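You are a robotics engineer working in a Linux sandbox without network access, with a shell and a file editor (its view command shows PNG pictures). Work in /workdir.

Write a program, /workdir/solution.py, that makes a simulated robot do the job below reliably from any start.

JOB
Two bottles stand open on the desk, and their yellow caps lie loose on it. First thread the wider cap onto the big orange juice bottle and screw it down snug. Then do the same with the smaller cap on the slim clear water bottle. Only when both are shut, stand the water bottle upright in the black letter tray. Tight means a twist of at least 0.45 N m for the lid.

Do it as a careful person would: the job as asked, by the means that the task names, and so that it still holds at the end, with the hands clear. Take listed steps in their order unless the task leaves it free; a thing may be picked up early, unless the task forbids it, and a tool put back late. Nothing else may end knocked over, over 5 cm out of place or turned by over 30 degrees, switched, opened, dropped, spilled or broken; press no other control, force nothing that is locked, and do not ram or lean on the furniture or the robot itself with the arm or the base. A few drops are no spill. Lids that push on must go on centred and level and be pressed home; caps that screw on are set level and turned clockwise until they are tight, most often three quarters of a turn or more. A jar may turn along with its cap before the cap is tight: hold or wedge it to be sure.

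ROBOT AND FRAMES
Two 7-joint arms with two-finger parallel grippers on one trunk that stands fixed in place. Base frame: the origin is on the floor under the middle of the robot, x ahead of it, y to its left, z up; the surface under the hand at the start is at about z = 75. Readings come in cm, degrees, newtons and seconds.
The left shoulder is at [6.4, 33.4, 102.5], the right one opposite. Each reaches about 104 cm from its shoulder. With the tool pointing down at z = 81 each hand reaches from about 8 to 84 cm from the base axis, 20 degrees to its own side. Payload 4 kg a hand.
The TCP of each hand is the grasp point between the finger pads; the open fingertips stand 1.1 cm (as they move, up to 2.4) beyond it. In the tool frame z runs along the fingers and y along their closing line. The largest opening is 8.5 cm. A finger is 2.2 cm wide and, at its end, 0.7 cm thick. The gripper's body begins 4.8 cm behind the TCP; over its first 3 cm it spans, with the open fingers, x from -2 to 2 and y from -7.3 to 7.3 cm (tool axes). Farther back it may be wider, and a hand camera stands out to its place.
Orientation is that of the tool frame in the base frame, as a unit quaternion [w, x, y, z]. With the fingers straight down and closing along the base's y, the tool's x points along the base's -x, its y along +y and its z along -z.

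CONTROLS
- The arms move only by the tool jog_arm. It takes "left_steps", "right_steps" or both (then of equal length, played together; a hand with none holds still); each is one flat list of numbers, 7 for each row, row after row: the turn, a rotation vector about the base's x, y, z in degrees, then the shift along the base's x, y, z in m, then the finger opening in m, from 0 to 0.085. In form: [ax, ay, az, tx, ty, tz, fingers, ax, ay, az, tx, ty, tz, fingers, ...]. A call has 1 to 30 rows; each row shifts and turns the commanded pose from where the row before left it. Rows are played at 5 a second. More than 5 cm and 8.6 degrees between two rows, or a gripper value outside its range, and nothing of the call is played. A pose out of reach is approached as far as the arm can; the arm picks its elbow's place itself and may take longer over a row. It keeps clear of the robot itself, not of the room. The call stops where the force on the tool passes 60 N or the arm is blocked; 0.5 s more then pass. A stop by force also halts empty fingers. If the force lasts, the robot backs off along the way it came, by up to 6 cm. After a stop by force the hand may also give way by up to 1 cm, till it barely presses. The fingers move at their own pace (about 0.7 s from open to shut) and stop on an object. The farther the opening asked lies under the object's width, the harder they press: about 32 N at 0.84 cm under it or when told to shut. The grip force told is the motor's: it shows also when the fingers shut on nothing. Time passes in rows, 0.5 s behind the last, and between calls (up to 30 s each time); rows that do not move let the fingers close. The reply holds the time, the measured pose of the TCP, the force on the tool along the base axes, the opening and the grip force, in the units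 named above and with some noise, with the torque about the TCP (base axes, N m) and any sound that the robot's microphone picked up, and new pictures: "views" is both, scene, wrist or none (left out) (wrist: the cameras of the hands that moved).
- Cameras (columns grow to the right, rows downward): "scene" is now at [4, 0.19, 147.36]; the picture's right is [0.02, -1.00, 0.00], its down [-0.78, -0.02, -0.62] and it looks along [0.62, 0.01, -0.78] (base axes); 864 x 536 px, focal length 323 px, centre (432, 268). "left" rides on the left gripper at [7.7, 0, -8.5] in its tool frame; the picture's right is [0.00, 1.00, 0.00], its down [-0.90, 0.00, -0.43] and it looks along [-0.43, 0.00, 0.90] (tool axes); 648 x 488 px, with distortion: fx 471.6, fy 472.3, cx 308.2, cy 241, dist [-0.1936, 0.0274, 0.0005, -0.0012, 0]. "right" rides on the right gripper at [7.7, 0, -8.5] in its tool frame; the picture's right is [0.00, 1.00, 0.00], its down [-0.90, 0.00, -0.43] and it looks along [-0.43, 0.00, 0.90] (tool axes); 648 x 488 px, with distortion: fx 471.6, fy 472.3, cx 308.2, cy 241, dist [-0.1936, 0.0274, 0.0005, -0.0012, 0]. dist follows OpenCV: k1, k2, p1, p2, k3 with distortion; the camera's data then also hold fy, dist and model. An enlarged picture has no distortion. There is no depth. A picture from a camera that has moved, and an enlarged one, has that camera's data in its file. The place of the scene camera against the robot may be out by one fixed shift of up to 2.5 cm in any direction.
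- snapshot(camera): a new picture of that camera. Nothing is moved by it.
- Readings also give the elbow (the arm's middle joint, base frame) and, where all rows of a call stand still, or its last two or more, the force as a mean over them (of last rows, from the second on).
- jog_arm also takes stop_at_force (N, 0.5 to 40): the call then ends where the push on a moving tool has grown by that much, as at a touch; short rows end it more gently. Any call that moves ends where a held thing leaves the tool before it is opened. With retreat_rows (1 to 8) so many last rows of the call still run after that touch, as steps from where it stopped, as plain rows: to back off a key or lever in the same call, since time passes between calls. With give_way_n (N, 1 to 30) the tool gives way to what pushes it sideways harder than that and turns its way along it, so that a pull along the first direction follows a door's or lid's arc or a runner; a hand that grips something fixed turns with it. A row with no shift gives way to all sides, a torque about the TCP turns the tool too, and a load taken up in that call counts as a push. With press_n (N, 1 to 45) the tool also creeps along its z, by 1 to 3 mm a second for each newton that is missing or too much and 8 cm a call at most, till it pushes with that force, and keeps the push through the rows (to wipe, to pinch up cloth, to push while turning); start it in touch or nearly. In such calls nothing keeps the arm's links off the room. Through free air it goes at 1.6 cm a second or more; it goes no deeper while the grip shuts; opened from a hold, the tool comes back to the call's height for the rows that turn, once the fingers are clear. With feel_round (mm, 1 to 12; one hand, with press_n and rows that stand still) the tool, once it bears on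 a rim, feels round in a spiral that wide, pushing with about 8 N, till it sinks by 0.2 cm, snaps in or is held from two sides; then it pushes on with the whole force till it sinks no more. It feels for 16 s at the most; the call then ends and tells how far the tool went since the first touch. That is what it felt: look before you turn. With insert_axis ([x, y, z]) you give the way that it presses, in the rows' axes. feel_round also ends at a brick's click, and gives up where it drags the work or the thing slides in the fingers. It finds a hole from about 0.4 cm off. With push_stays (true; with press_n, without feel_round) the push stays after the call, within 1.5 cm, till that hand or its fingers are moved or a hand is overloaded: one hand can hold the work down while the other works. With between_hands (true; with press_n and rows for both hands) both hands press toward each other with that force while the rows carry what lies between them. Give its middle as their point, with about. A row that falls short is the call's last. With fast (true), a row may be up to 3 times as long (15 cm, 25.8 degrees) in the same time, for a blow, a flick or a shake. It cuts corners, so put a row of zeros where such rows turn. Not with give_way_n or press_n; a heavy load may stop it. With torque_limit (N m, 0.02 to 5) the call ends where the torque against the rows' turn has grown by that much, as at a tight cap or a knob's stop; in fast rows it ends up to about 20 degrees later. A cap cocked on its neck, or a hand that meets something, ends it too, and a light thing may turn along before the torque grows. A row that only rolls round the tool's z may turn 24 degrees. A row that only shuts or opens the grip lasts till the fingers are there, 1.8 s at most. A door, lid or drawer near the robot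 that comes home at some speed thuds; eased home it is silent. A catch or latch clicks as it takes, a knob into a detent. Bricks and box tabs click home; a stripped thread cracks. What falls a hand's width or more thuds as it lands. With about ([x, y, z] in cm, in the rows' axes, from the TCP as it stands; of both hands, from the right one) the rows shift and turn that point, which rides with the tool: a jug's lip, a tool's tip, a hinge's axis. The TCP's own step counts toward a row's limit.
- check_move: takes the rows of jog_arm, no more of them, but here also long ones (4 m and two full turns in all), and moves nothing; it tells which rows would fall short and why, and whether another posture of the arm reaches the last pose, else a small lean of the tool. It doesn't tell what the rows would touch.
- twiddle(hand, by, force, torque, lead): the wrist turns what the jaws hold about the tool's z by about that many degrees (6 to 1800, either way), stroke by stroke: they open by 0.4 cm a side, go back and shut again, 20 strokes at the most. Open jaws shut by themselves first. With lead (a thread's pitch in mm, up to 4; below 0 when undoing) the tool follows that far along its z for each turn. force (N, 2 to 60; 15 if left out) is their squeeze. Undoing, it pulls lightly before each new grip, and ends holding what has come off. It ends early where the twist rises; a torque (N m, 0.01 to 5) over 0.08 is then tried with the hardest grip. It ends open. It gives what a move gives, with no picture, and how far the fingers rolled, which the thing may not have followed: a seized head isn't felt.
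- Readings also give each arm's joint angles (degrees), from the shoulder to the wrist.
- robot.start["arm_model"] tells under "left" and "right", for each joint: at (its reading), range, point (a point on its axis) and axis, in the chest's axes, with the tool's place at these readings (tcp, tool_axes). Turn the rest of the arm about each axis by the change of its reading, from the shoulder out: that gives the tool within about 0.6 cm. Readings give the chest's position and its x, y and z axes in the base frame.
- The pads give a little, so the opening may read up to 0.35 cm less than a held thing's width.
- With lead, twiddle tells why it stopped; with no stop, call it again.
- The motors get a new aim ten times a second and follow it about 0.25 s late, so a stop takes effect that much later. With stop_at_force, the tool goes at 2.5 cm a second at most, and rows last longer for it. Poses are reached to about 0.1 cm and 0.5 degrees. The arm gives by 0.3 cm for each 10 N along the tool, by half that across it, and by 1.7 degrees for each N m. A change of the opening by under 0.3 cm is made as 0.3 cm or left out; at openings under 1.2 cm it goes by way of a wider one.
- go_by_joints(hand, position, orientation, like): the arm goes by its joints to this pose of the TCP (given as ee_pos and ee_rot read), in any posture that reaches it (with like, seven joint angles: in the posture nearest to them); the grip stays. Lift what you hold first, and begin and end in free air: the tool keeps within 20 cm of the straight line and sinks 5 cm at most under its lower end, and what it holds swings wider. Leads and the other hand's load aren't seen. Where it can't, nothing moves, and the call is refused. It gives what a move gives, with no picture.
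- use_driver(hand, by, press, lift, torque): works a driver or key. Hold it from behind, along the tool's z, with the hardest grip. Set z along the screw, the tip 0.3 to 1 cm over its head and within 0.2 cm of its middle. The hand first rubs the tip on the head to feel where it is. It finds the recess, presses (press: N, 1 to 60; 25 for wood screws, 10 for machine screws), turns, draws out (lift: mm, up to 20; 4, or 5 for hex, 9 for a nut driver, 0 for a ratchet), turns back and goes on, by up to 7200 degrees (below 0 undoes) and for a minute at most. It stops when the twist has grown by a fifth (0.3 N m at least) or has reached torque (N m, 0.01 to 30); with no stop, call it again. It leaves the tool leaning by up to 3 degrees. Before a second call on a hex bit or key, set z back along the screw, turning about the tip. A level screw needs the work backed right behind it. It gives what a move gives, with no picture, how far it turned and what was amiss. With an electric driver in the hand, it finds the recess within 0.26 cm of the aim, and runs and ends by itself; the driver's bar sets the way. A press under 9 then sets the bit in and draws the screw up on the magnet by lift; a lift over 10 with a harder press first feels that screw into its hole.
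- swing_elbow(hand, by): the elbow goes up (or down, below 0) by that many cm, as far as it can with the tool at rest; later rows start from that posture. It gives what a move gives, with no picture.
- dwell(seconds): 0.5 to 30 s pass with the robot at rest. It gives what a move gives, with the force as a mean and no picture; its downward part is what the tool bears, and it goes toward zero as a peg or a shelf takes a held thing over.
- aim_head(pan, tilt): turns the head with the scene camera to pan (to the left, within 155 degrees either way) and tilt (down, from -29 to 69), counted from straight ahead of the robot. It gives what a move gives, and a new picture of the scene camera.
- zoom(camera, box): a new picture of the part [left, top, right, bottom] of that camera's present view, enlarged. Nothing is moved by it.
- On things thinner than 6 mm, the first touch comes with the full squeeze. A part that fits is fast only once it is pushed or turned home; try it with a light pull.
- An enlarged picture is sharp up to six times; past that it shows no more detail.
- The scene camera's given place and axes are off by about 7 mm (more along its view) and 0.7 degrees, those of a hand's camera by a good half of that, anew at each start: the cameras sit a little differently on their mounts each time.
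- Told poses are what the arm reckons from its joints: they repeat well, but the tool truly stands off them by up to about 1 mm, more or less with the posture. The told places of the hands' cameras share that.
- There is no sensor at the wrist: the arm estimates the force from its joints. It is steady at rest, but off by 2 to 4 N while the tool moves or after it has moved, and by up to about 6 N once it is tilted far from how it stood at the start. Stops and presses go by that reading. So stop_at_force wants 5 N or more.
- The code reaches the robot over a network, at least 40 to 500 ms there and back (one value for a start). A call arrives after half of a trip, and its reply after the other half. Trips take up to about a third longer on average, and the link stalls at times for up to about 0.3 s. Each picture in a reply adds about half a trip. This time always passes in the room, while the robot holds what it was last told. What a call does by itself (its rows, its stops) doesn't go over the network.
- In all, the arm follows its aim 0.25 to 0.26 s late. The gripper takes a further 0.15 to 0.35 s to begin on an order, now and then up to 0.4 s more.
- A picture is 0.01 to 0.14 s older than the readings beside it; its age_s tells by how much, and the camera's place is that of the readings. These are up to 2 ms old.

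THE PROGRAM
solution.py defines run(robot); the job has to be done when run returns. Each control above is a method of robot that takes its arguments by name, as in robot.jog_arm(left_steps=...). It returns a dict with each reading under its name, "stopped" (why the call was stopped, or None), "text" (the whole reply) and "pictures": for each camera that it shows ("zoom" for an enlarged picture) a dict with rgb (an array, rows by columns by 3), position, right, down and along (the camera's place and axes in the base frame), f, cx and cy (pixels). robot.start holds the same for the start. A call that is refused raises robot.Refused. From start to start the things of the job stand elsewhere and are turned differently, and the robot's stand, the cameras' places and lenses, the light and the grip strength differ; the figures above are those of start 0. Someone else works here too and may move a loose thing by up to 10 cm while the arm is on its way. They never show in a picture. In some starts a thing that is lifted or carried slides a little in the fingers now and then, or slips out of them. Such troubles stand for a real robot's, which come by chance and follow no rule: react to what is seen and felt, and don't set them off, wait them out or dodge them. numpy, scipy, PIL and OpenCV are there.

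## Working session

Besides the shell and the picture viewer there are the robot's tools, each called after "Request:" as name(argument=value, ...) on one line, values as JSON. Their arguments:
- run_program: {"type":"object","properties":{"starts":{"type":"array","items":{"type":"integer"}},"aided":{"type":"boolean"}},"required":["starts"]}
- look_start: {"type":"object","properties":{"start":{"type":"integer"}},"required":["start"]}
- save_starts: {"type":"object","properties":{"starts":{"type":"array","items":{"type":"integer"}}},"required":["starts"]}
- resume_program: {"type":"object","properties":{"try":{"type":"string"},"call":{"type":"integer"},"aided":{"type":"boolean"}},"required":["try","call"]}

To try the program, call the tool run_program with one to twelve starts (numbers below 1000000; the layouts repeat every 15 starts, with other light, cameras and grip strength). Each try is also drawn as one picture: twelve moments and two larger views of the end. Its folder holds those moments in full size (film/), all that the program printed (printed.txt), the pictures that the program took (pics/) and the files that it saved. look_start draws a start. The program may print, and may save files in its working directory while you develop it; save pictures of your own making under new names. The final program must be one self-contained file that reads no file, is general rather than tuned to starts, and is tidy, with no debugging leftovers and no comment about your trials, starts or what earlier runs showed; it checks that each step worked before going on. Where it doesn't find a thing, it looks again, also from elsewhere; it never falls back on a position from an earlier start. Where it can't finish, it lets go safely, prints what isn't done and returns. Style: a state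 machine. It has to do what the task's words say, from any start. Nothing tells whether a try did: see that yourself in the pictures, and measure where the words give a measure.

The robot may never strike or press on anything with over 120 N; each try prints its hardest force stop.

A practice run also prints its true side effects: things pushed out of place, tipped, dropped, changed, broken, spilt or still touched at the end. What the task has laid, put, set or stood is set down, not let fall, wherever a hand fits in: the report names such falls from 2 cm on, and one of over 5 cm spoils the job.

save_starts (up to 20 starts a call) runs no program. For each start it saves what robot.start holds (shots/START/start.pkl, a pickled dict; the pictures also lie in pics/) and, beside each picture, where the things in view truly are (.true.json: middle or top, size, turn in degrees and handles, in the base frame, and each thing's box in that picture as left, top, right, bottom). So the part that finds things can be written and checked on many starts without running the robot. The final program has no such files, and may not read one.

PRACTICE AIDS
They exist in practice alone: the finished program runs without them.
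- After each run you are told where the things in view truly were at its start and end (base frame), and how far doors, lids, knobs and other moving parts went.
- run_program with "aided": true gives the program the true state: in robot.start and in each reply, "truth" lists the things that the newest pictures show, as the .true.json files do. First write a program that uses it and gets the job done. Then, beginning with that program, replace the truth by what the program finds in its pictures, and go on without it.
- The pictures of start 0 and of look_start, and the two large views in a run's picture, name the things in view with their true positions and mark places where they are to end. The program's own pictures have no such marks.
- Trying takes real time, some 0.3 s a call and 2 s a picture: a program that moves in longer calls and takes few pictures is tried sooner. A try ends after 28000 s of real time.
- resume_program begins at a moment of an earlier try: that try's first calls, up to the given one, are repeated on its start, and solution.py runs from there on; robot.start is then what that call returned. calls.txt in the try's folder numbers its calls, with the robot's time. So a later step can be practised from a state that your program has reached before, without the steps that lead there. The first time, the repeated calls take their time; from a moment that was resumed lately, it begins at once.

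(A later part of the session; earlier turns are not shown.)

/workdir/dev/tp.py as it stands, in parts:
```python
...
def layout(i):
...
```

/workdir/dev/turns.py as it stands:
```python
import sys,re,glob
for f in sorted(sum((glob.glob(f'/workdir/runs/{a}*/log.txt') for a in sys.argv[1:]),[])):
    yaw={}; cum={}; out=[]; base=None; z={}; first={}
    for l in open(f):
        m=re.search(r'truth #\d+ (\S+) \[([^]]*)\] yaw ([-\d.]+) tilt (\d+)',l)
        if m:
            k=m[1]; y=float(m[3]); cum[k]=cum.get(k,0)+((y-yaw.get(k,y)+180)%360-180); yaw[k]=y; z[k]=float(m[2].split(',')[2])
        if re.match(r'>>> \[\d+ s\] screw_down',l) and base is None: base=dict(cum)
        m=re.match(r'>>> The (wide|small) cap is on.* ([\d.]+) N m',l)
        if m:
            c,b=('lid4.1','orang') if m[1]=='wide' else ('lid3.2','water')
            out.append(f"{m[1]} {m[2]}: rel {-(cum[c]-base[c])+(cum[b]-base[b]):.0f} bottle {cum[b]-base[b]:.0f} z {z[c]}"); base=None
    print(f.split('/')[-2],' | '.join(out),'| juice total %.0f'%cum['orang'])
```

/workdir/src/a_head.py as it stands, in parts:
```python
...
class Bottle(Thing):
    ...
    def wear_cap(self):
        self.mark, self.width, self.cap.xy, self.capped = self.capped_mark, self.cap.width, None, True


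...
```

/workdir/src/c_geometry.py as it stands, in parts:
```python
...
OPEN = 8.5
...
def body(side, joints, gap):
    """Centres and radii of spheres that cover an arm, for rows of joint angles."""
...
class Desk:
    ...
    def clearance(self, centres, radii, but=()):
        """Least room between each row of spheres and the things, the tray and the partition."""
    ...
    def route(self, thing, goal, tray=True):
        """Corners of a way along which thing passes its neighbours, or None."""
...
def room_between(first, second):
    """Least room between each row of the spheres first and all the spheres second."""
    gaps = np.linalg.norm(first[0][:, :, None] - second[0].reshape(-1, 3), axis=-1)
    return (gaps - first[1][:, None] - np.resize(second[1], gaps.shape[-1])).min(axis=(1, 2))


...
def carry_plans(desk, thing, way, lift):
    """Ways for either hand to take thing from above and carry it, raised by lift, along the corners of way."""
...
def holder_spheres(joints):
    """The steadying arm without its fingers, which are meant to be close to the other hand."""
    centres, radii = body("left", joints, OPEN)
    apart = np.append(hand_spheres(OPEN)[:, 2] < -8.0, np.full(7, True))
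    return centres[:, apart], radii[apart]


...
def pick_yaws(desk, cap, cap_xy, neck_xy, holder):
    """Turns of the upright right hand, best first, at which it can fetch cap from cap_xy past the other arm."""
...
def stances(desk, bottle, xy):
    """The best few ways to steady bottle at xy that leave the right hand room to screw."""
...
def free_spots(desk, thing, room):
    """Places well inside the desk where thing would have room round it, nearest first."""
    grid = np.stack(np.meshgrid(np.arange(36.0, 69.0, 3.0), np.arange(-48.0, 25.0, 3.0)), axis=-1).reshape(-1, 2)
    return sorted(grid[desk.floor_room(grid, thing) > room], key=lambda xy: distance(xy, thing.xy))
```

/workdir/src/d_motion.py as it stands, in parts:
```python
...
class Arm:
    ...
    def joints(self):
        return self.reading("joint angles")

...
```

```bash
cd /workdir && n=$(grep -n "358 s\] seat_cap" runs/028_start33/log.txt | cut -d: -f1); sed -n "$((n-14)),$((n+22))p" runs/028_start33/log.txt | cut -c1-400; echo ......; n=$(grep -n "514 s\] seat_cap" runs/028_start33/log.txt | cut -d: -f1); sed -n "$((n-6)),$((n+22))p" runs/028_start33/log.txt | cut -c1-400
```

```text
#133 jog_arm {} t=326.4 right n=9 p=[39.63, -0.16, 103.46] g=5.4/0.1 F=[-0.5, -0.5, 0.4] Tz=0.01 q=[75, 28, 50, 81, -22, 81, -84] (l [57.05, -3.21, 92.97] 3.88 Fz=21.6 Tz=-0.43)
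#134 snapshot {'camera': 'right'}
#135 jog_arm {} t=330.8 right n=12 p=[39.6, -0.18, 103.45] g=5.4/0.1 F=[-0.2, 0.2, 1.1] Tz=0.11 q=[8, 36, -66, 79, 33, 85, 48] (l [57.05, -3.2, 92.97] 3.88 Fz=21.7 Tz=-0.39)
#136 snapshot {'camera': 'right'}
#137 jog_arm {} t=334.8 right n=8 p=[39.6, -0.16, 103.42] g=5.4/0.1 F=[0.0, -1.4, -0.5] Tz=0.17 q=[5, 54, -96, 79, 55, 100, 151] (l [57.05, -3.2, 92.97] 3.88 Fz=21.5 Tz=-0.32)
#138 jog_arm {} t=336.3 right n=3 p=[40.03, 0.14, 103.53] g=5.4/0.1 F=[0.0, -1.1, -0.8] Tz=0.01 q=[6, 54, -95, 77, 55, 102, 152] (l [57.05, -3.21, 92.97] 3.88 Fz=21.6 Tz=-0.41)
#139 jog_arm {'stop_at_force': 15.0} t=345.6 right n=10 p=[40.09, 0.1, 83.5] g=5.4/0.0 F=[-1.1, -0.5, 0.4] Tz=0.25 q=[5, 69, -84, 96, 70, 82, 142] (l [57.06, -3.21, 92.97] 3.88 Fz=21.5 Tz=-0.39)
#140 snapshot {'camera': 'right'}
#141 jog_arm {} t=347.9 right n=4 p=[40.03, 0.06, 80.44] g=5.4/0.1 F=[-0.4, 0.0, -0.9] Tz=0.22 q=[5, 71, -81, 98, 73, 79, 140] (l [57.06, -3.21, 92.97] 3.88 Fz=21.5 Tz=-0.39)
#142 jog_arm {'stop_at_force': 9.0} t=351.6 right n=14 p=[40.09, 0.09, 77.46] g=5.4/0.1 F=[-1.0, -0.3, 0.9] Tz=0.26 q=[6, 74, -80, 99, 76, 77, 139] (l [57.06, -3.21, 92.96] 3.88 Fz=21.5 Tz=-0.39)
#143 jog_arm {} t=353.7 right n=3 p=[40.08, 0.14, 77.51] g=3.12/35.0 F=[-0.7, -0.3, 1.0] Tz=0.27 q=[6, 74, -80, 99, 76, 78, 139] (l [57.06, -3.21, 92.96] 3.88 Fz=21.4 Tz=-0.39)
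#144 snapshot {'camera': 'right'}
#145 jog_arm {} t=358.2 right n=15 p=[40.0, 0.1, 103.47] g=3.12/34.6 F=[-0.7, -0.9, -0.3] Tz=0.04 q=[6, 54, -95, 78, 55, 101, 152] (l [57.06, -3.21, 92.96] 3.88 Fz=21.3 Tz=-0.4)
      truth #145 lid3.2 [40.0, 0.0, 101.7] yaw 90.0 tilt 0
>>> [358 s] seat_cap
#146 jog_arm {} t=360.9 right n=11 p=[56.14, -3.12, 103.4] g=3.12/34.9 F=[-1.0, -0.7, 0.2] Tz=0.14 q=[9, 68, -108, 50, 83, 118, 176] (l [57.07, -3.21, 92.96] 3.88 Fz=20.9 Tz=-0.42)
      truth #146 lid3.2 [56.1, -3.2, 101.6] yaw 90.0 tilt 0
#147 jog_arm {} t=362.0 right n=3 p=[56.3, -3.13, 103.34] g=3.12/34.8 F=[-0.6, -0.4, 0.3] Tz=0.06 q=[9, 68, -108, 50, 83, 117, 175] (l [57.06, -3.21, 92.96] 3.88 Fz=21.7 Tz=-0.4)
      truth #147 lid3.2 [56.3, -3.2, 101.5] yaw 89.0 tilt 1
>>> seat_cap: the right hand falls short of [ 57.2  -3.3 103.5]
>>> [362 s] recover
#148 jog_arm {} t=365.1 right n=11 p=[39.94, 0.12, 103.48] g=3.12/34.7 F=[-0.3, -0.6, 1.0] Tz=0.2 q=[6, 57, -100, 78, 59, 104, 149] (l [57.07, -3.21, 92.96] 3.88 Fz=21.5 Tz=-0.42)
      truth #148 lid3.2 [40.0, 0.0, 101.7] yaw 89.0 tilt 0
#149 jog_arm {} t=370.1 right n=20 p=[39.95, 0.05, 80.43] g=3.12/34.8 F=[0.4, -0.9, 0.5] Tz=0.25 q=[5, 75, -86, 98, 76, 83, 138] (l [57.07, -3.21, 92.96] 3.88 Fz=21.5 Tz=-0.42)
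      truth #149 lid3.2 [40.0, 0.0, 78.6] yaw 89.0 tilt 0
#150 jog_arm {'stop_at_force': 7.0} t=373.9 right n=18 p=[39.97, 0.1, 77.49] g=3.12/35.0 F=[0.4, -1.4, 0.8] Tz=0.3 q=[5, 77, -84, 99, 79, 81, 137] (l [57.07, -3.21, 92.96] 3.88 Fz=21.5 Tz=-0.42) || stopped in row 15 (right hand): the force on the tool changed by as much as was asked; the commanded pose now lies on the row's line, as far along as the tool got
      truth #150 lid3.2 [40.0, 0.0, 75.7] yaw 89.0 tilt 0
#151 jog_arm {} t=376.0 right n=3 p=[40.03, 0.13, 77.51] g=5.32/0.0 F=[0.0, -1.6, 1.1] Tz=0.36 q=[5, 77, -84, 99, 79, 81, 137] (l [57.07, -3.21, 92.96] 3.88 Fz=21.5 Tz=-0.41)
#152 jog_arm {} t=379.3 right n=12 p=[39.96, 0.06, 103.51] g=5.32/0.1 F=[-1.2, -1.4, 0.1] Tz=0.01 q=[6, 56, -99, 78, 58, 104, 149] (l [57.07, -3.21, 92.96] 3.88 Fz=21.4 Tz=-0.44)
#153 jog_arm {} t=381.2 right n=5 p=[39.96, 0.06, 111.01] g=5.32/0.0 F=[0.5, -1.1, -0.4] Tz=0.15 q=[9, 49, -97, 66, 54, 110, 156] (l [57.07, -3.23, 92.96] 3.88 Fz=21.4 Tz=-0.45)
#154 jog_arm {} t=383.3 right n=3 p=[39.92, 0.07, 111.01] g=8.51/0.1 F=[0.5, -1.1, -0.4] Tz=0.17 q=[9, 49, -97, 66, 54, 110, 156] (l [57.07, -3.22, 92.96] 3.88 Fz=21.5 Tz=-0.44)
#155 jog_arm {'press_n': 1.1, 'insert_axis': [0, 0, -1]} t=386.6 left n=12 p=[57.06, -3.07, 92.99] g=3.88/34.6 F=[2.0, -0.5, 1.2] Tz=-0.24 q=[5, 51, -7, 111, -112, 65, -15] (r [39.96, 0.06, 110.99] 8.51 Fz=-0.4 Tz=0.16)
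#156 jog_arm {} t=388.7 left n=3 p=[57.02, -3.01, 93.05] g=8.51/0.1 F=[1.5, -0.1, 1.1] Tz=-0.17 q=[5, 51, -7, 111, -112, 65, -15] (r [39.96, 0.06, 110.99] 8.51 Fz=-0.4 Tz=0.17)
#157 jog_arm {} t=390.4 left n=4 p=[57.11, -3.02, 95.52] g=8.51/0.0 F=[1.1, -0.9, 0.2] Tz=-0.13 q=[4, 48, -8, 111, -110, 64, -18] (r [39.96, 0.06, 110.99] 8.51 Fz=-0.4 Tz=0.15)
#158 jog_arm {} t=392.7 left n=7 p=[54.88, 3.62, 98.32] g=8.51/0.0 F=[0.8, -0.6, 0.2] Tz=-0.08 q=[-3, 42, -6, 117, -102, 69, -21] (r [39.96, 0.06, 110.99] 8.51 Fz=-0.3 Tz=0.16)
#159 jog_arm {} t=395.8 left n=11 p=[51.73, 13.16, 109.07] g=8.51/0.1 F=[1.7, -1.3, -0.2] Tz=-0.24 q=[-15, 26, -1, 117, -86, 78, -38] (r [39.96, 0.06, 110.99] 8.51 Fz=-0.5 Tz=0.16)
>>> [396 s] survey
......
#203 jog_arm {} t=503.8 right n=4 p=[40.15, 0.09, 80.44] g=5.32/0.1 F=[0.6, -0.8, 1.2] Tz=0.25 q=[5, 76, -87, 97, 77, 86, 138] (l [57.18, -3.19, 93.04] 3.84 Fz=20.4 Tz=-0.13)
#204 jog_arm {'stop_at_force': 9.0} t=507.4 right n=14 p=[40.12, 0.08, 77.41] g=5.32/0.1 F=[0.3, -0.3, 0.1] Tz=0.25 q=[5, 78, -85, 98, 79, 83, 138] (l [57.18, -3.19, 93.04] 3.84 Fz=20.5 Tz=-0.13)
#205 jog_arm {} t=509.6 right n=3 p=[40.07, 0.11, 77.48] g=3.12/34.8 F=[0.3, -0.3, 0.1] Tz=0.25 q=[5, 78, -85, 98, 79, 83, 138] (l [57.18, -3.19, 93.05] 3.84 Fz=20.5 Tz=-0.11)
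#206 snapshot {'camera': 'right'}
#207 jog_arm {} t=514.3 right n=16 p=[40.14, 0.1, 103.45] g=3.12/35.1 F=[-0.8, -0.6, -0.2] Tz=-0.1 q=[7, 57, -100, 77, 59, 105, 149] (l [57.18, -3.19, 93.05] 3.84 Fz=20.5 Tz=-0.1)
      truth #207 lid3.2 [40.1, 0.0, 101.7] yaw 89.0 tilt 0
>>> [514 s] seat_cap
#208 jog_arm {} t=516.9 right n=11 p=[55.97, -3.17, 103.47] g=3.12/34.3 F=[0.7, -1.4, 0.4] Tz=0.31 q=[9, 67, -108, 50, 82, 118, 176] (l [57.19, -3.18, 93.04] 3.76 Fz=20.1 Tz=-0.03)
      truth #208 lid3.2 [55.9, -3.3, 101.7] yaw 89.0 tilt 0
#209 jog_arm {} t=518.0 right n=3 p=[56.12, -3.23, 103.41] g=3.12/34.5 F=[0.4, -1.1, 0.3] Tz=0.26 q=[9, 67, -107, 50, 82, 118, 176] (l [57.18, -3.19, 93.05] 3.84 Fz=20.6 Tz=-0.06)
      truth #209 lid3.2 [56.1, -3.3, 101.6] yaw 89.0 tilt 0
>>> seat_cap: the right hand falls short of [ 57.3  -3.3 103.5]
>>> [518 s] recover
#210 jog_arm {} t=521.1 right n=11 p=[40.11, 0.14, 103.48] g=3.12/35.0 F=[-0.4, -1.8, -0.2] Tz=0.1 q=[6, 56, -99, 77, 58, 104, 150] (l [57.19, -3.18, 93.05] 3.84 Fz=20.5 Tz=-0.09)
      truth #210 lid3.2 [40.1, 0.1, 101.7] yaw 89.0 tilt 1
#211 jog_arm {} t=524.5 right n=20 p=[40.1, 0.12, 84.28] g=0.0/26.2 F=[0.3, -0.1, 0.0] Tz=0.27 q=[5, 72, -89, 96, 72, 86, 140] (l [57.2, -3.18, 93.04] 3.72 Fz=19.6 Tz=-0.05) || heard: thud | stopped in row 14 (right hand): the held thing left the tool; the commanded pose is now the measured one
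      truth #211 lid3.2 [38.4, -2.2, 75.6] yaw -154.0 tilt 180
>>> recover: stopped in row 14 (right hand): the held thing left the tool; the commanded pose is now the measured one
>>> [524 s] recover
#212 jog_arm {} t=526.6 right n=3 p=[40.11, 0.16, 84.31] g=2.2/0.2 F=[0.2, -0.4, 0.1] Tz=0.23 q=[5, 72, -89, 96, 72, 86, 140] (l [57.19, -3.19, 93.05] 3.84 Fz=20.8 Tz=-0.07)
#213 jog_arm {} t=529.5 right n=10 p=[40.11, 0.16, 103.53] g=2.2/0.2 F=[-0.2, -1.1, 0.5] Tz=0.06 q=[6, 56, -98, 77, 58, 104, 150] (l [57.19, -3.18, 93.06] 3.84 Fz=21.1 Tz=-0.07)
#214 jog_arm {} t=531.4 right n=5 p=[40.09, 0.11, 110.94] g=2.2/0.0 F=[-0.1, -0.2, -0.1] Tz=0.13 q=[9, 49, -96, 65, 54, 110, 156] (l [57.19, -3.18, 93.06] 3.8 Fz=21.0 Tz=-0.08)
#215 jog_arm {} t=534.0 right n=3 p=[40.06, 0.1, 110.91] g=8.51/0.0 F=[0.5, -0.5, 0.3] Tz=0.04 q=[9, 49, -96, 66, 53, 110, 156] (l [57.19, -3.18, 93.06] 3.84 Fz=21.1 Tz=-0.09)
#216 jog_arm {'press_n': 1.0, 'insert_axis': [0, 0, -1]} t=537.2 left n=12 p=[57.19, -3.14, 93.01] g=3.51/22.0 F=[1.2, -0.6, 0.3] Tz=-0.21 q=[2, 54, -8, 99, -93, 68, -27] (r [40.11, 0.09, 110.9] 8.51 Fz=0.3 Tz=0.05)
#217 jog_arm {} t=539.4 left n=3 p=[57.2, -3.11, 92.96] g=8.51/0.1 F=[1.6, 0.4, 0.4] Tz=-0.32 q=[2, 54, -8, 99, -93, 68, -27] (r [40.11, 0.09, 110.9] 8.51 Fz=0.4 Tz=0.04)
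#218 jog_arm {} t=541.0 left n=4 p=[57.06, -3.11, 95.47] g=8.51/0.0 F=[1.2, -0.8, 0.5] Tz=-0.26 q=[2, 51, -8, 99, -92, 68, -30] (r [40.11, 0.09, 110.9] 8.51 Fz=0.3 Tz=0.04)
#219 jog_arm {} t=543.4 left n=7 p=[56.46, 3.83, 98.48] g=8.51/0.0 F=[0.7, -1.3, 0.0] Tz=-0.06 q=[-5, 47, -6, 101, -85, 74, -33] (r [40.11, 0.09, 110.9] 8.51 Fz=0.5 Tz=0.05)
#220 jog_arm {} t=546.5 left n=11 p=[55.01, 13.77, 108.98] g=8.51/0.1 F=[1.9, -1.8, 1.4] Tz=-0.04 q=[-15, 35, -3, 98, -75, 86, -47] (r [40.11, 0.09, 110.9] 8.51 Fz=0.4 Tz=0.05)
>>> [546 s] survey
```

```bash
cd /workdir && n=$(grep -n "629 s\] fetch_cap" runs/028_start33/log.txt | cut -d: -f1); sed -n "$((n-16)),$((n+52))p" runs/028_start33/log.txt | cut -c1-420
```

```text
#240 jog_arm {} t=598.5 right n=12 p=[57.6, -3.45, 103.48] g=8.51/0.0 F=[0.0, -1.7, 0.3] Tz=0.05 q=[14, 48, -46, 46, 32, 96, 75] (l [30.0, 58.03, 116.04] 8.51 Fz=0.1 Tz=-0.09)
#241 snapshot {'camera': 'right'}
#242 go_by_joints [-13.0, 35.0, -0.0, 98.0, -76.0, 87.0, -46.0] t=606.0 left n=0 p=[55.12, 13.66, 109.02] g=8.51/0.0 F=[0.9, -0.6, -0.1] Tz=-0.14 q=[-14, 35, 0, 98, -76, 87, -47] (r [57.6, -3.45, 103.5] 8.51 Fz=-0.1 Tz=0.09)
#243 jog_arm {} t=609.1 left n=11 p=[56.56, 3.9, 98.41] g=8.51/0.0 F=[1.4, -1.0, 1.1] Tz=-0.19 q=[-4, 47, -5, 101, -86, 75, -33] (r [57.6, -3.46, 103.49] 8.51 Fz=0.0 Tz=0.09)
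#244 snapshot {'camera': 'right'}
#245 jog_arm {} t=612.1 left n=7 p=[57.24, -3.14, 95.47] g=8.51/0.1 F=[1.6, -0.2, 1.0] Tz=-0.23 q=[2, 51, -8, 99, -92, 68, -30] (r [57.6, -3.47, 103.49] 8.51 Fz=-0.4 Tz=0.13)
#246 snapshot {'camera': 'right'}
#247 jog_arm {} t=614.4 left n=4 p=[57.39, -3.14, 92.91] g=8.51/0.1 F=[0.9, -0.9, 0.9] Tz=0.01 q=[2, 54, -8, 98, -93, 68, -28] (r [57.6, -3.46, 103.5] 8.51 Fz=-0.3 Tz=0.14)
#248 jog_arm {} t=615.9 left n=3 p=[57.27, -3.16, 93.03] g=8.51/0.0 F=[1.3, -0.9, 0.4] Tz=-0.16 q=[2, 54, -8, 98, -92, 68, -28] (r [57.6, -3.46, 103.49] 8.51 Fz=-0.2 Tz=0.14)
#249 snapshot {'camera': 'right'}
#250 jog_arm {} t=618.6 left n=3 p=[57.27, -3.16, 93.03] g=4.41/0.1 F=[1.2, -1.0, 0.4] Tz=-0.16 q=[2, 54, -8, 98, -92, 68, -28] (r [57.6, -3.46, 103.49] 8.51 Fz=-0.3 Tz=0.14)
#251 jog_arm {} t=621.0 left n=3 p=[57.25, -3.14, 93.04] g=3.51/21.1 F=[0.8, -0.9, 0.5] Tz=-0.15 q=[2, 54, -8, 98, -92, 68, -28] (r [57.6, -3.46, 103.49] 8.51 Fz=-0.3 Tz=0.14)
#252 jog_arm {'press_n': 20.5, 'insert_axis': [0, 0, -1], 'push_stays': True} t=624.3 left n=12 p=[57.25, -3.31, 93.09] g=3.8/34.8 F=[-1.3, 1.8, 19.8] Tz=0.02 q=[2, 55, -8, 98, -93, 69, -27] (r [57.53, -3.42, 103.54] 8.51 Fz=-0.3 Tz=0.15)
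#253 snapshot {'camera': 'right'}
#254 jog_arm {} t=629.0 right n=12 p=[57.58, -3.41, 103.56] g=8.51/0.0 F=[0.4, -1.0, 0.4] Tz=0.31 q=[46, 46, 46, 47, -31, 97, -74] (l [57.26, -3.32, 93.09] 3.8 Fz=19.8 Tz=-0.01)
#255 snapshot {'camera': 'right'}
>>> [629 s] fetch_cap
#256 jog_arm {} t=631.7 right n=3 p=[57.54, -3.41, 103.58] g=5.32/0.1 F=[0.5, -1.0, 0.5] Tz=0.33 q=[46, 46, 46, 47, -31, 97, -74] (l [57.26, -3.32, 93.09] 3.8 Fz=19.7 Tz=-0.01)
#257 jog_arm {} t=634.6 right n=10 p=[38.01, -2.28, 103.48] g=5.32/0.1 F=[0.5, -1.6, 0.8] Tz=0.16 q=[78, 24, 51, 86, -18, 78, -85] (l [57.26, -3.32, 93.09] 3.8 Fz=19.9 Tz=-0.01)
#258 snapshot {'camera': 'right'}
#259 jog_arm {} t=639.0 right n=12 p=[38.05, -2.31, 103.45] g=5.32/0.1 F=[-0.1, -1.2, 0.8] Tz=0.06 q=[4, 34, -69, 84, 32, 83, 48] (l [57.26, -3.31, 93.09] 3.8 Fz=19.8 Tz=-0.03)
#260 snapshot {'camera': 'right'}
#261 jog_arm {} t=641.3 right n=3 p=[38.05, -2.3, 103.47] g=5.32/0.1 F=[0.0, -1.3, 0.6] Tz=0.05 q=[4, 34, -68, 84, 32, 83, 48] (l [57.26, -3.32, 93.09] 3.8 Fz=19.8 Tz=-0.03)
#262 jog_arm {} t=642.8 right n=3 p=[38.47, -2.05, 103.5] g=5.32/0.0 F=[-0.7, -1.4, 1.2] Tz=0.09 q=[5, 35, -68, 82, 32, 84, 48] (l [57.26, -3.32, 93.09] 3.8 Fz=19.7 Tz=0.02)
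#263 jog_arm {'stop_at_force': 15.0} t=652.1 right n=10 p=[38.44, -2.0, 83.47] g=5.32/0.0 F=[-0.2, -2.6, 0.5] Tz=0.31 q=[10, 48, -56, 102, 47, 58, 35] (l [57.27, -3.32, 93.09] 3.8 Fz=19.6 Tz=0.02)
#264 snapshot {'camera': 'right'}
#265 jog_arm {} t=654.4 right n=4 p=[38.49, -2.07, 80.45] g=5.32/0.0 F=[0.3, -1.8, 0.2] Tz=0.29 q=[11, 50, -53, 103, 50, 54, 33] (l [57.27, -3.32, 93.09] 3.8 Fz=19.6 Tz=0.03)
#266 jog_arm {'stop_at_force': 9.0} t=658.1 right n=14 p=[38.46, -2.1, 77.49] g=5.32/0.1 F=[-0.4, -1.5, 0.5] Tz=0.32 q=[13, 53, -50, 104, 53, 50, 31] (l [57.27, -3.32, 93.09] 3.8 Fz=19.6 Tz=0.03)
#267 jog_arm {} t=660.0 right n=3 p=[38.51, -2.05, 77.47] g=3.15/34.8 F=[-0.2, -1.4, 0.4] Tz=0.07 q=[13, 53, -50, 104, 53, 50, 30] (l [57.27, -3.32, 93.09] 3.8 Fz=19.6 Tz=0.03)
      truth #267 lid3.2 [38.6, -2.1, 75.7] yaw -154.0 tilt 180
#268 snapshot {'camera': 'right'}
#269 jog_arm {} t=664.8 right n=16 p=[38.39, -2.1, 103.48] g=3.12/34.8 F=[-0.4, -0.8, -0.4] Tz=0.07 q=[4, 35, -69, 83, 32, 84, 47] (l [57.27, -3.32, 93.09] 3.8 Fz=19.6 Tz=0.02)
      truth #269 lid3.2 [38.5, -2.2, 101.7] yaw -160.0 tilt 180
>>> [665 s] seat_cap
#270 jog_arm {} t=668.1 right n=12 p=[57.39, -3.38, 103.51] g=3.12/35.1 F=[0.0, -0.6, 0.0] Tz=0.18 q=[11, 51, -60, 46, 43, 99, 70] (l [57.28, -3.31, 93.09] 3.8 Fz=19.6 Tz=0.02)
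      truth #270 lid3.2 [57.4, -3.5, 101.7] yaw -162.0 tilt 180
#271 jog_arm {} t=670.4 right n=6 p=[57.47, -3.43, 103.51] g=3.12/34.9 F=[0.3, -1.0, 1.7] Tz=0.05 q=[10, 54, -70, 46, 51, 102, 127] (l [57.28, -3.31, 93.09] 3.8 Fz=19.7 Tz=0.01)
      truth #271 lid3.2 [57.5, -3.5, 101.7] yaw -102.0 tilt 180
#272 snapshot {'camera': 'right'}
#273 jog_arm {} t=673.1 right n=6 p=[57.3, -3.31, 100.13] g=3.12/34.7 F=[-0.7, -0.6, 0.1] Tz=0.26 q=[8, 56, -71, 52, 53, 98, 124] (l [57.28, -3.31, 93.09] 3.8 Fz=19.6 Tz=0.01)
      truth #273 lid3.2 [57.4, -3.4, 98.3] yaw -102.0 tilt 180
#274 jog_arm {} t=674.6 right n=3 p=[57.38, -3.37, 100.08] g=3.12/34.6 F=[0.0, -1.0, -0.2] Tz=0.18 q=[8, 57, -71, 51, 53, 98, 125] (l [57.28, -3.31, 93.09] 3.8 Fz=19.6 Tz=0.01)
#275 jog_arm {'stop_at_force': 7.0} t=677.3 right n=14 p=[57.46, -3.36, 98.81] g=3.12/35.0 F=[0.1, 0.3, 1.8] Tz=0.08 q=[7, 57, -71, 53, 53, 96, 124] (l [57.28, -3.3, 93.09] 3.8 Fz=19.3 Tz=0.04) || stopped in row 9 (right hand): the force on the tool changed by as much as was asked; the commanded pose now lies on the row's line, as far along as the tool got
      truth #275 lid3.2 [57.5, -3.4, 97.0] yaw -102.0 tilt 180
#276 jog_arm {'press_n': 8} t=679.4 right n=6 p=[57.42, -3.37, 98.8] g=3.12/34.7 F=[0.5, 1.1, 7.5] Tz=0.08 q=[7, 57, -71, 54, 53, 96, 124] (l [57.27, -3.27, 93.07] 3.76 Fz=19.5 Tz=0.08)
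#277 jog_arm {'press_n': 10, 'feel_round': 5} t=696.5 right n=10 p=[57.58, -2.84, 98.79] g=3.12/34.8 F=[-3.6, 0.0, 7.5] Tz=0.13 q=[8, 57, -69, 52, 51, 96, 125] (l [57.39, -3.27, 93.1] 3.59 Fz=20.8 Tz=-0.22) || the right tool went since the first touch: [0.18, 0.52, 0.0]
      truth #277 water [57.5, -3.3, 85.7] yaw -173.0 tilt 0
      truth #277 lid3.2 [57.6, -2.9, 97.0] yaw -102.0 tilt 180
>>> seat_cap: the small cap doesn't sit on the neck
>>> [696 s] recover
#278 jog_arm {} t=698.8 right n=7 p=[57.59, -3.54, 103.0] g=3.12/34.1 F=[-0.9, -0.6, 0.5] Tz=-0.03 q=[9, 54, -68, 47, 50, 101, 128] (l [57.37, -3.25, 93.08] 3.48 Fz=20.8 Tz=-0.16)
      truth #278 lid3.2 [57.7, -3.6, 101.1] yaw -102.0 tilt 180
#279 jog_arm {} t=700.3 right n=3 p=[57.55, -3.48, 103.51] g=3.12/34.6 F=[0.8, -2.0, 0.2] Tz=-0.02 q=[10, 54, -68, 46, 50, 101, 128] (l [57.37, -3.25, 93.08] 3.48 Fz=20.8 Tz=-0.16)
      truth #279 lid3.2 [57.6, -3.5, 101.7] yaw -102.0 tilt 180
#280 jog_arm {} t=703.2 right n=6 p=[57.53, -3.43, 103.51] g=3.12/35.3 F=[1.5, -1.0, 0.6] Tz=-0.05 q=[20, 44, -25, 47, 16, 92, 82] (l [57.37, -3.3, 93.09] 3.44 Fz=20.7 Tz=0.0)
      truth #280 lid3.2 [57.6, -3.5, 101.7] yaw -162.0 tilt 180
#281 jog_arm {} t=706.5 right n=12 p=[38.36, -2.08, 103.49] g=3.12/34.8 F=[0.0, -0.8, 1.0] Tz=0.15 q=[23, 23, -29, 83, 11, 77, 67] (l [57.36, -3.3, 93.09] 3.51 Fz=21.1 Tz=-0.03)
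      truth #281 lid3.2 [38.4, -2.2, 101.7] yaw -162.0 tilt 180
#282 jog_arm {} t=711.4 right n=20 p=[38.39, -2.08, 80.36] g=3.12/35.1 F=[0.2, -1.0, 1.2] Tz=0.32 q=[28, 40, -23, 104, 21, 41, 58] (l [57.36, -3.31, 93.08] 3.48 Fz=21.1 Tz=0.03)
      truth #282 lid3.2 [38.4, -2.2, 78.6] yaw -162.0 tilt 180
#283 jog_arm {'stop_at_force': 7.0} t=715.3 right n=18 p=[38.38, -2.08, 77.47] g=3.12/34.7 F=[0.3, -1.3, 1.1] Tz=0.03 q=[29, 43, -21, 105, 23, 36, 56] (l [57.36, -3.3, 93.08] 3.48 Fz=21.2 Tz=-0.02) || stopped in row 15 (right hand): the force on the tool changed by as much as was asked; the commanded pose now lies on the row's line, as far along as the tool got
      truth #283 lid3.2 [38.4, -2.2, 75.7] yaw -162.0 tilt 180
#284 jog_arm {} t=717.5 right n=3 p=[38.43, -2.05, 77.48] g=5.4/0.0 F=[0.2, -1.4, 0.4] Tz=0.11 q=[29, 43, -21, 105, 23, 36, 56] (l [57.36, -3.3, 93.08] 3.48 Fz=20.8 Tz=-0.07)
#285 jog_arm {} t=720.7 right n=12 p=[38.37, -2.1, 103.48] g=5.4/0.1 F=[0.3, -0.5, 0.3] Tz=-0.01 q=[23, 23, -31, 83, 11, 77, 66] (l [57.36, -3.3, 93.07] 3.44 Fz=20.8 Tz=-0.02)
#286 jog_arm {} t=722.6 right n=5 p=[38.32, -2.15, 110.99] g=5.4/0.0 F=[0.8, 0.0, -0.9] Tz=0.0 q=[23, 21, -31, 72, 10, 90, 67] (l [57.36, -3.3, 93.07] 3.48 Fz=20.9 Tz=0.01)
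#287 jog_arm {} t=724.8 right n=3 p=[38.33, -2.1, 111.03] g=8.51/0.0 F=[0.7, 0.0, -0.5] Tz=0.09 q=[23, 21, -31, 71, 10, 90, 67] (l [57.37, -3.3, 93.07] 3.44 Fz=20.8 Tz=-0.04)
#288 jog_arm {'press_n': 1.0, 'insert_axis': [0, 0, -1]} t=728.0 left n=12 p=[57.32, -3.18, 93.11] g=3.44/18.6 F=[1.6, -1.8, 0.2] Tz=-0.13 q=[2, 54, -8, 98, -93, 68, -28] (r [38.37, -2.11, 111.01] 8.51 Fz=-0.5 Tz=0.08)
#289 jog_arm {} t=730.4 left n=3 p=[57.32, -3.19, 93.09] g=8.47/0.1 F=[1.3, -1.5, 0.3] Tz=-0.11 q=[2, 54, -8, 98, -93, 68, -28] (r [38.37, -2.11, 111.01] 8.51 Fz=-0.4 Tz=0.07)
#290 jog_arm {} t=732.0 left n=4 p=[57.2, -3.11, 95.45] g=8.47/0.1 F=[1.5, -0.6, 0.0] Tz=-0.37 q=[2, 51, -8, 99, -92, 68, -30] (r [38.37, -2.11, 111.0] 8.51 Fz=-0.6 Tz=0.1)
```

```bash
cd /workdir && python3 dev/turns.py 028; n=$(grep -n "219 s\] steady" runs/028_start40/log.txt | cut -d: -f1); sed -n "$((n-3)),$((n+12))p" runs/028_start40/log.txt | cut -c1-300; grep -n "go_by" runs/024_start25/log.txt | cut -c1-220 | tail -12
```

```text
028_start21 wide 0.76: rel 264 bottle 1 z 95.4 | small 0.64: rel 268 bottle -14 z 96.0 | juice total 1
028_start23 wide 0.71: rel 264 bottle 1 z 95.4 | small 0.69: rel 271 bottle -7 z 96.0 | juice total 2
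028_start26 wide 0.66: rel 262 bottle -5 z 95.4 | small 0.71: rel 270 bottle -12 z 96.0 | juice total -11
028_start29 wide 0.67: rel 259 bottle 0 z 95.4 | small 0.65: rel 267 bottle -14 z 96.0 | juice total 0
028_start30 wide 0.71: rel 262 bottle 0 z 95.4 | small 0.67: rel 271 bottle 0 z 96.0 | juice total -1
028_start31 wide 0.80: rel 264 bottle 0 z 95.4 | small 0.80: rel 270 bottle -9 z 96.0 | juice total 1
028_start33 wide 0.73: rel 272 bottle 4 z 95.4 | juice total 5
028_start34 wide 0.63: rel 265 bottle 0 z 95.4 | small 0.68: rel 273 bottle -1 z 96.0 | juice total -1803
028_start37 wide 0.75: rel 262 bottle 0 z 95.4 | small 0.79: rel 271 bottle -12 z 96.0 | juice total 0
028_start39 wide 0.63: rel 265 bottle 0 z 95.4 | small 0.65: rel 270 bottle -24 z 96.0 | juice total 1
028_start40 wide 0.75: rel 265 bottle 0 z 95.4 | juice total 0
028_start43 wide 0.72: rel 262 bottle -1 z 95.4 | small 0.73: rel 274 bottle -3 z 96.0 | juice total -1
#94 jog_arm {} t=217.3 left n=12 p=[35.13, -21.16, 103.48] g=5.32/0.0 F=[-1.3, -2.3, 2.3] Tz=0.09 q=[58, 47, -49, 61, -113, -95, -106] (r [30.03, -58.03, 115.99] 8.52 Fz=-1.0 Tz=-0.11)
#95 jog_arm {} t=218.9 left n=5 p=[35.15, -21.07, 111.01] g=5.32/0.1 F=[0.4, -0.2, -0.2] Tz=-0.15 q=[61, 45, -48, 49, -113, -102, -97] (r [30.03, -58.03, 115.99] 8.52 Fz=-1.0 Tz=-0.12)
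>>> [219 s] choose [42.7 -6.8] [30.2  7.2] [ 36. -21.]
>>> [219 s] steady
#96 go_by_joints [17.0, 18.0, 88.0, 81.0, -18.0, 98.0, -157.0] t=232.8 left n=0 p=[30.02, 57.95, 116.04] g=5.32/0.1 F=[0.0, -0.7, 0.4] Tz=-0.04 q=[23, 16, 92, 82, -16, 98, -158] (r [30.03, -58.03, 115.98] 8.52 Fz=-0.7 Tz=-0.03)
#97 go_by_joints [59.0, 22.0, -0.0, 68.0, -0.0, 91.0, -90.0] t=246.1 right n=0 p=[30.22, 7.12, 110.96] g=8.52/0.1 F=[1.3, 1.1, -0.4] Tz=0.01 q=[58, 22, -1, 68, 0, 90, -90] (l [30.03, 57.96, 116.03] 5.32 Fz=0.3 Tz=-0.18)
#98 snapshot {'camera': 'right'}
#99 jog_arm {} t=247.9 right n=5 p=[30.38, 7.68, 103.55] g=8.52/0.0 F=[2.4, 1.2, -0.4] Tz=0.21 q=[58, 23, -2, 79, 1, 78, -90] (l [30.03, 57.96, 116.03] 5.32 Fz=0.2 Tz=-0.18)
#100 snapshot {'camera': 'right'}
#101 jog_arm {} t=251.8 right n=12 p=[30.4, 7.67, 103.5] g=8.52/0.1 F=[0.5, 1.8, 0.5] Tz=0.08 q=[20, 45, -82, 78, 45, 92, 53] (l [30.03, 57.96, 116.04] 5.32 Fz=-0.5 Tz=-0.09)
#102 snapshot {'camera': 'right'}
>>> steady: no clear way for the arm
>>> [252 s] recover
#103 jog_arm {} t=253.6 right n=5 p=[30.37, 7.71, 111.05] g=8.52/0.0 F=[2.3, 1.3, -1.7] Tz=-0.1 q=[24, 41, -81, 65, 42, 103, 58] (l [30.03, 57.96, 116.04] 5.32 Fz=-0.5 Tz=-0.09)
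#104 jog_arm {} t=255.2 left n=3 p=[30.03, 57.96, 116.03] g=8.52/0.0 F=[0.8, 0.9, -0.5] Tz=-0.1 q=[23, 16, 92, 82, -16, 98, -158] (r [30.37, 7.71, 111.04] 8.52 Fz=-1.6 Tz=-0.09)
>>> [255 s] survey
114:#84 go_by_joints [27.0, 33.0, -83.0, 88.0, -115.0, -103.0, -114.0] t=198.2 left n=0 p=[33.69, -4.95, 111.01] g=8.52/0.1 F=[1.3, -0.8, 3.2] Tz=0.22 q=[30, 33, -76, 86, -116, -100, -112] (r [29.99, -58.03, 115.98] 8.52
137:#100 go_by_joints [17.0, 18.0, 88.0, 81.0, -18.0, 98.0, -157.0] t=244.1 left n=0 p=[30.02, 58.02, 116.0] g=5.32/0.1 F=[1.0, -0.7, -0.7] Tz=0.11 q=[23, 16, 92, 82, -16, 98, -158] (r [29.99, -58.02, 115.98] 8.52 Fz=-0.
138:#101 go_by_joints [60.0, 22.0, 0.0, 67.0, -0.0, 91.0, -90.0] t=257.6 right n=0 p=[30.02, 7.84, 110.97] g=8.52/0.1 F=[-0.4, 0.7, -0.3] Tz=0.18 q=[58, 22, -2, 67, 1, 91, -90] (l [30.03, 58.0, 116.02] 5.32 Fz=-1.1 Tz=0.
144:#107 go_by_joints [-37.0, 25.0, 0.0, 119.0, -47.0, 103.0, -26.0] t=272.2 left n=0 p=[31.81, 24.71, 109.03] g=5.32/0.1 F=[1.6, 5.1, 0.4] Tz=-0.09 q=[-37, 24, 0, 119, -47, 103, -27] (r [30.29, 7.47, 103.54] 8.52 Fz=-0.
261:#192 go_by_joints [17.0, 18.0, 88.0, 81.0, -18.0, 98.0, -157.0] t=451.9 left n=0 p=[30.0, 58.02, 115.96] g=8.48/0.1 F=[-0.4, -0.9, -0.4] Tz=0.06 q=[23, 16, 93, 83, -16, 98, -157] (r [29.71, 7.75, 111.04] 8.52 Fz=-1.1
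262:#193 go_by_joints [-110.0, 18.0, -88.0, 81.0, 18.0, 98.0, 159.0] t=458.6 right n=0 p=[30.01, -58.04, 116.02] g=8.52/0.1 F=[-0.4, 0.5, -0.7] Tz=0.2 q=[-106, 20, -86, 79, 20, 98, 159] (l [30.0, 58.02, 115.96] 8.48 Fz=0
264:#195 go_by_joints [104.0, 11.0, 69.0, 90.0, -10.0, 86.0, -138.0] t=463.9 left n=0 p=[29.9, 7.68, 110.99] g=8.48/0.1 F=[0.9, 0.5, -0.3] Tz=0.13 q=[104, 6, 65, 91, -6, 86, -142] (r [30.02, -58.03, 116.01] 8.52 Fz=-0.7 
297:#213 go_by_joints [17.0, 18.0, 88.0, 81.0, -18.0, 98.0, -157.0] t=507.4 left n=0 p=[29.99, 57.96, 116.0] g=8.52/0.0 F=[0.5, -1.9, 0.3] Tz=0.16 q=[24, 15, 92, 83, -15, 97, -158] (r [30.02, -58.03, 116.01] 8.52 Fz=-0.3
305:#221 go_by_joints [38.0, 15.0, -0.0, 78.0, -0.0, 88.0, 142.0] t=518.3 right n=0 p=[39.05, -6.94, 110.98] g=8.52/0.0 F=[-1.3, 0.4, -0.6] Tz=0.13 q=[35, 15, -4, 77, 1, 88, 141] (l [29.96, 57.99, 116.0] 8.52 Fz=0.0 Tz=0
307:#223 go_by_joints [70.0, -18.0, 92.0, 81.0, 18.0, 98.0, 159.0] t=523.7 right n=0 p=[29.98, -57.97, 115.99] g=8.52/0.1 F=[0.1, 0.6, -0.1] Tz=0.26 q=[66, -20, 86, 83, 20, 98, 158] (l [29.97, 57.99, 116.0] 8.52 Fz=2.1 T
308:#224 go_by_joints [-20.0, -0.0, -0.0, 95.0, 0.0, 85.0, -141.0] t=528.7 left n=0 p=[35.36, 43.61, 110.95] g=8.52/0.0 F=[1.5, 0.5, 0.7] Tz=0.15 q=[-2, -1, 19, 96, 0, 85, -141] (r [30.0, -57.95, 116.0] 8.52 Fz=-0.7 Tz=0
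312:#226 go_by_joints [17.0, 18.0, 88.0, 81.0, -18.0, 98.0, -157.0] t=533.4 left n=0 p=[30.01, 57.94, 115.99] g=8.52/0.1 F=[0.4, -0.8, -0.9] Tz=0.11 q=[23, 15, 92, 83, -15, 98, -158] (r [30.02, -57.97, 115.99] 8.52 Fz=0.
```

```bash
cd /workdir && cat > /tmp/t40.py <<'EOF'
import sys; sys.path.insert(0,'dev')
from tp import *
d,J,W=layout(10); J.wear_cap(); W.xy=np.array([30.4,7.67]); W.cap.xy=np.array([36.,-21])
st=stances(d,W,np.array([30.2,7.2]))
L=np.array([23, 16, 92, 82, -16, 98, -158.])
for q in ([20, 45, -82, 78, 45, 92, 53],[58, 23, -2, 79, 1, 78, -90]):
  capper=body('right',np.array(q,float),OPEN)
  for p in st:
    swing=body('left',np.linspace(L,p.joints[0],16)[1:],OPEN); room=d.clearance(*swing)
    print(p.yaw,round(p.merit),p.joints[-1],len(pick_yaws(d,W.cap,W.cap.xy,W.xy,body('left',p.joints[-1],4.4))),'hold room %.1f'%room_between(holder_spheres(p.joints[-1]),capper)[0],'desk %.1f %.1f'%(room.min(),room[-1]),'other %.1f'%room_between(swing,capper).min())
  print()
d,J,W=layout(4)
st=stances(d,J,J.xy)
for p in st: print(p.yaw,round(p.merit),p.joints[-1])
for spot in free_spots(d,J.cap,9.0)[:40]:
    way=d.route(J.cap,spot)
    print(spot,[len(pick_yaws(d,J.cap,spot,J.xy,body('left',p.joints[-1],7.8))) for p in st[:5]], way and [len(carry_plans(d,J.cap,way,l)) for l in (2.7,26)])
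EOF
python3 /tmp/t40.py
```

```text
-108 63 [-20.  50. -20. 128. -62.  66. -11.] 17 hold room 0.3 desk 15.4 17.6 other 6.2
-96 62 [ -9.  48.   0. 139. -77.  76.   7.] 17 hold room 1.1 desk 17.6 17.6 other 6.2
-108 61 [ -5.  48.   0. 128. -66.  80.  -4.] 17 hold room 0.3 desk 17.6 17.6 other 6.2
-120 61 [-35.  64. -52. 117. -31.  54. -44.] 17 hold room -0.0 desk 8.9 17.6 other 6.7
-120 60 [-26.  56. -37. 117. -43.  63. -31.] 17 hold room -0.0 desk 12.6 17.6 other 6.7
-96 58 [-24.  50. -20. 139. -75.  62.   3.] 17 hold room 1.1 desk 15.1 17.6 other 6.2
-132 57 [-27.  65. -51. 107. -24.  66. -49.] 17 hold room 0.3 desk 10.4 17.6 other 6.0
-132 56 [-33.  73. -64. 107. -11.  62. -64.] 17 hold room 0.3 desk 7.1 17.6 other 5.5

-108 63 [-20.  50. -20. 128. -62.  66. -11.] 17 hold room 1.6 desk 15.4 17.6 other 7.5
-96 62 [ -9.  48.   0. 139. -77.  76.   7.] 17 hold room 2.1 desk 17.6 17.6 other 7.5
-108 61 [ -5.  48.   0. 128. -66.  80.  -4.] 17 hold room 1.6 desk 17.6 17.6 other 7.5
-120 61 [-35.  64. -52. 117. -31.  54. -44.] 17 hold room 1.5 desk 8.9 17.6 other 7.8
-120 60 [-26.  56. -37. 117. -43.  63. -31.] 17 hold room 1.5 desk 12.6 17.6 other 7.8
-96 58 [-24.  50. -20. 139. -75.  62.   3.] 17 hold room 2.1 desk 15.1 17.6 other 7.5
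-132 57 [-27.  65. -51. 107. -24.  66. -49.] 17 hold room 1.8 desk 10.4 17.6 other 7.5
-132 56 [-33.  73. -64. 107. -11.  62. -64.] 17 hold room 1.8 desk 7.1 17.6 other 7.0

-108 76 [ 44.  73.  -0.  50. -94.  62. -58.]
-108 76 [ 44.  73.  -0.  50.  86. -62. 122.]
-96 75 [ 47.  67.   0.  67.  68. -53. 137.]
-96 75 [  47.   67.    0.   67. -112.   53.  -43.]
-60 69 [  45.   65.  -33.   86.   -9.  -47. -145.]
-84 68 [ 51.  63.   0.  79.  46. -47. 153.]
-84 68 [  51.   63.    0.   79. -134.   47.  -27.]
-60 66 [  38.   71.  -48.   86.  -10.  -49. -129.]
-72 60 [  57.   60.   -0.   85. -159.   45.  -12.]
-72 59 [ 57.  60.  -0.  85.  21. -45. 168.]
[ 42. -24.] [0, 0, 0, 0, 0] [69, 69]
[ 39. -24.] [0, 0, 0, 0, 0] [66, 66]
[ 45. -24.] [0, 0, 0, 0, 0] [69, 69]
[ 36. -27.] [3, 3, 0, 0, 0] [66, 66]
[ 36. -24.] [11, 11, 0, 0, 0] [66, 66]
[ 48. -24.] [0, 0, 0, 0, 1] [66, 66]
[ 42. -21.] [0, 0, 0, 0, 0] [69, 69]
[ 39. -21.] [3, 3, 0, 0, 0] [69, 69]
[ 45. -21.] [0, 0, 0, 0, 0] [66, 66]
[ 36. -21.] [14, 14, 0, 0, 0] [63, 63]
[ 48. -21.] [0, 0, 0, 0, 10] [66, 66]
[ 51. -24.] [0, 0, 0, 0, 8] [60, 60]
[ 42. -18.] [0, 0, 0, 0, 0] [60, 60]
[ 39. -18.] [0, 0, 0, 0, 0] [60, 60]
[ 45. -18.] [0, 0, 0, 0, 3] [63, 63]
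[ 51. -21.] [0, 0, 0, 0, 16] [63, 63]
[ 54. -27.] [0, 0, 0, 0, 9] [51, 51]
[ 36. -18.] [10, 10, 0, 0, 0] [62, 62]
[ 48. -18.] [0, 0, 0, 0, 14] [63, 63]
[ 54. -24.] [0, 0, 0, 0, 16] [57, 57]
[ 51. -18.] [0, 0, 0, 0, 18] [63, 63]
[ 54. -21.] [0, 0, 0, 0, 18] [60, 60]
[ 57. -30.] [0, 0, 0, 0, 13] [39, 48]
[ 57. -27.] [0, 0, 0, 0, 16] [48, 48]
[ 48. -15.] [0, 0, 0, 0, 17] [57, 57]
[ 57. -24.] [0, 0, 0, 0, 18] [51, 51]
[ 54. -18.] [0, 0, 0, 0, 18] [60, 60]
[ 51. -15.] [0, 0, 0, 0, 18] [59, 59]
[ 57. -21.] [0, 0, 0, 0, 18] [54, 54]
[ 60. -30.] [0, 0, 12, 12, 18] [39, 45]
[ 60. -27.] [0, 0, 12, 12, 18] [45, 45]
[ 60. -33.] [1, 1, 6, 6, 17] [30, 42]
[ 54. -15.] [0, 0, 0, 0, 18] [60, 60]
[ 57. -18.] [0, 0, 0, 0, 18] [57, 57]
[ 60. -24.] [0, 0, 12, 12, 18] [51, 51]
[ 51. -12.] [0, 0, 0, 0, 18] [42, 42]
[ 60. -36.] [2, 2, 4, 4, 16] [17, 41]
[ 60. -21.] [0, 0, 6, 6, 18] [48, 48]
[ 57. -15.] [0, 0, 0, 0, 18] [57, 57]
[ 54. -12.] [0, 0, 0, 0, 18] [45, 45]
```

```bash
cd /workdir && grep -n -A1 "left the tool" runs/028_start33/log.txt runs/028_start34/log.txt | grep truth | cut -c1-200; ls runs/028_start33/pics | grep -E "^2[2-6].*png" | tr '\n' ' '; cat dev/mont.py; cat runs/028_start33/pics/258_right.true.json 2>/dev/null | head -c 1500
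```

```text
runs/028_start33/log.txt-276-      truth #211 lid3.2 [38.4, -2.2, 75.6] yaw -154.0 tilt 180
runs/028_start33/log.txt-457-      truth #351 lid3.2 [41.5, -3.8, 75.9] yaw -166.0 tilt 178
runs/028_start33/log.txt-545-      truth #418 lid3.2 [39.7, -3.0, 76.0] yaw -152.0 tilt 176
runs/028_start34/log.txt-176-      truth #132 orang [36.6, -44.8, 85.5] yaw 125.0 tilt 2
221_right.png 223_right.png 228_right.png 230_right.png 233_right.png 235_right.png 240_right.png 244_right.png 263_scene.png 264_zoom.png 265_zoom.png 266_zoom.png 267_zoom.png 268_zoom.png 269_zoom.png import sys
from PIL import Image, ImageDraw
out,cols,w=sys.argv[1],int(sys.argv[2]),int(sys.argv[3]); fs=sys.argv[4:]
ims=[Image.open(f).convert('RGB') for f in fs]
ims=[im.resize((w,int(im.height*w/im.width)),Image.LANCZOS) for im in ims]
h=max(im.height for im in ims); rows=(len(ims)+cols-1)//cols
o=Image.new('RGB',(cols*w,rows*h))
for j,(im,f) in enumerate(zip(ims,fs)):
    ImageDraw.Draw(im).text((3,3),'/'.join(f.split('/')[-3::2]),fill=(255,0,0)); o.paste(im,(w*(j%cols),h*(j//cols)))
o.save(out)
```

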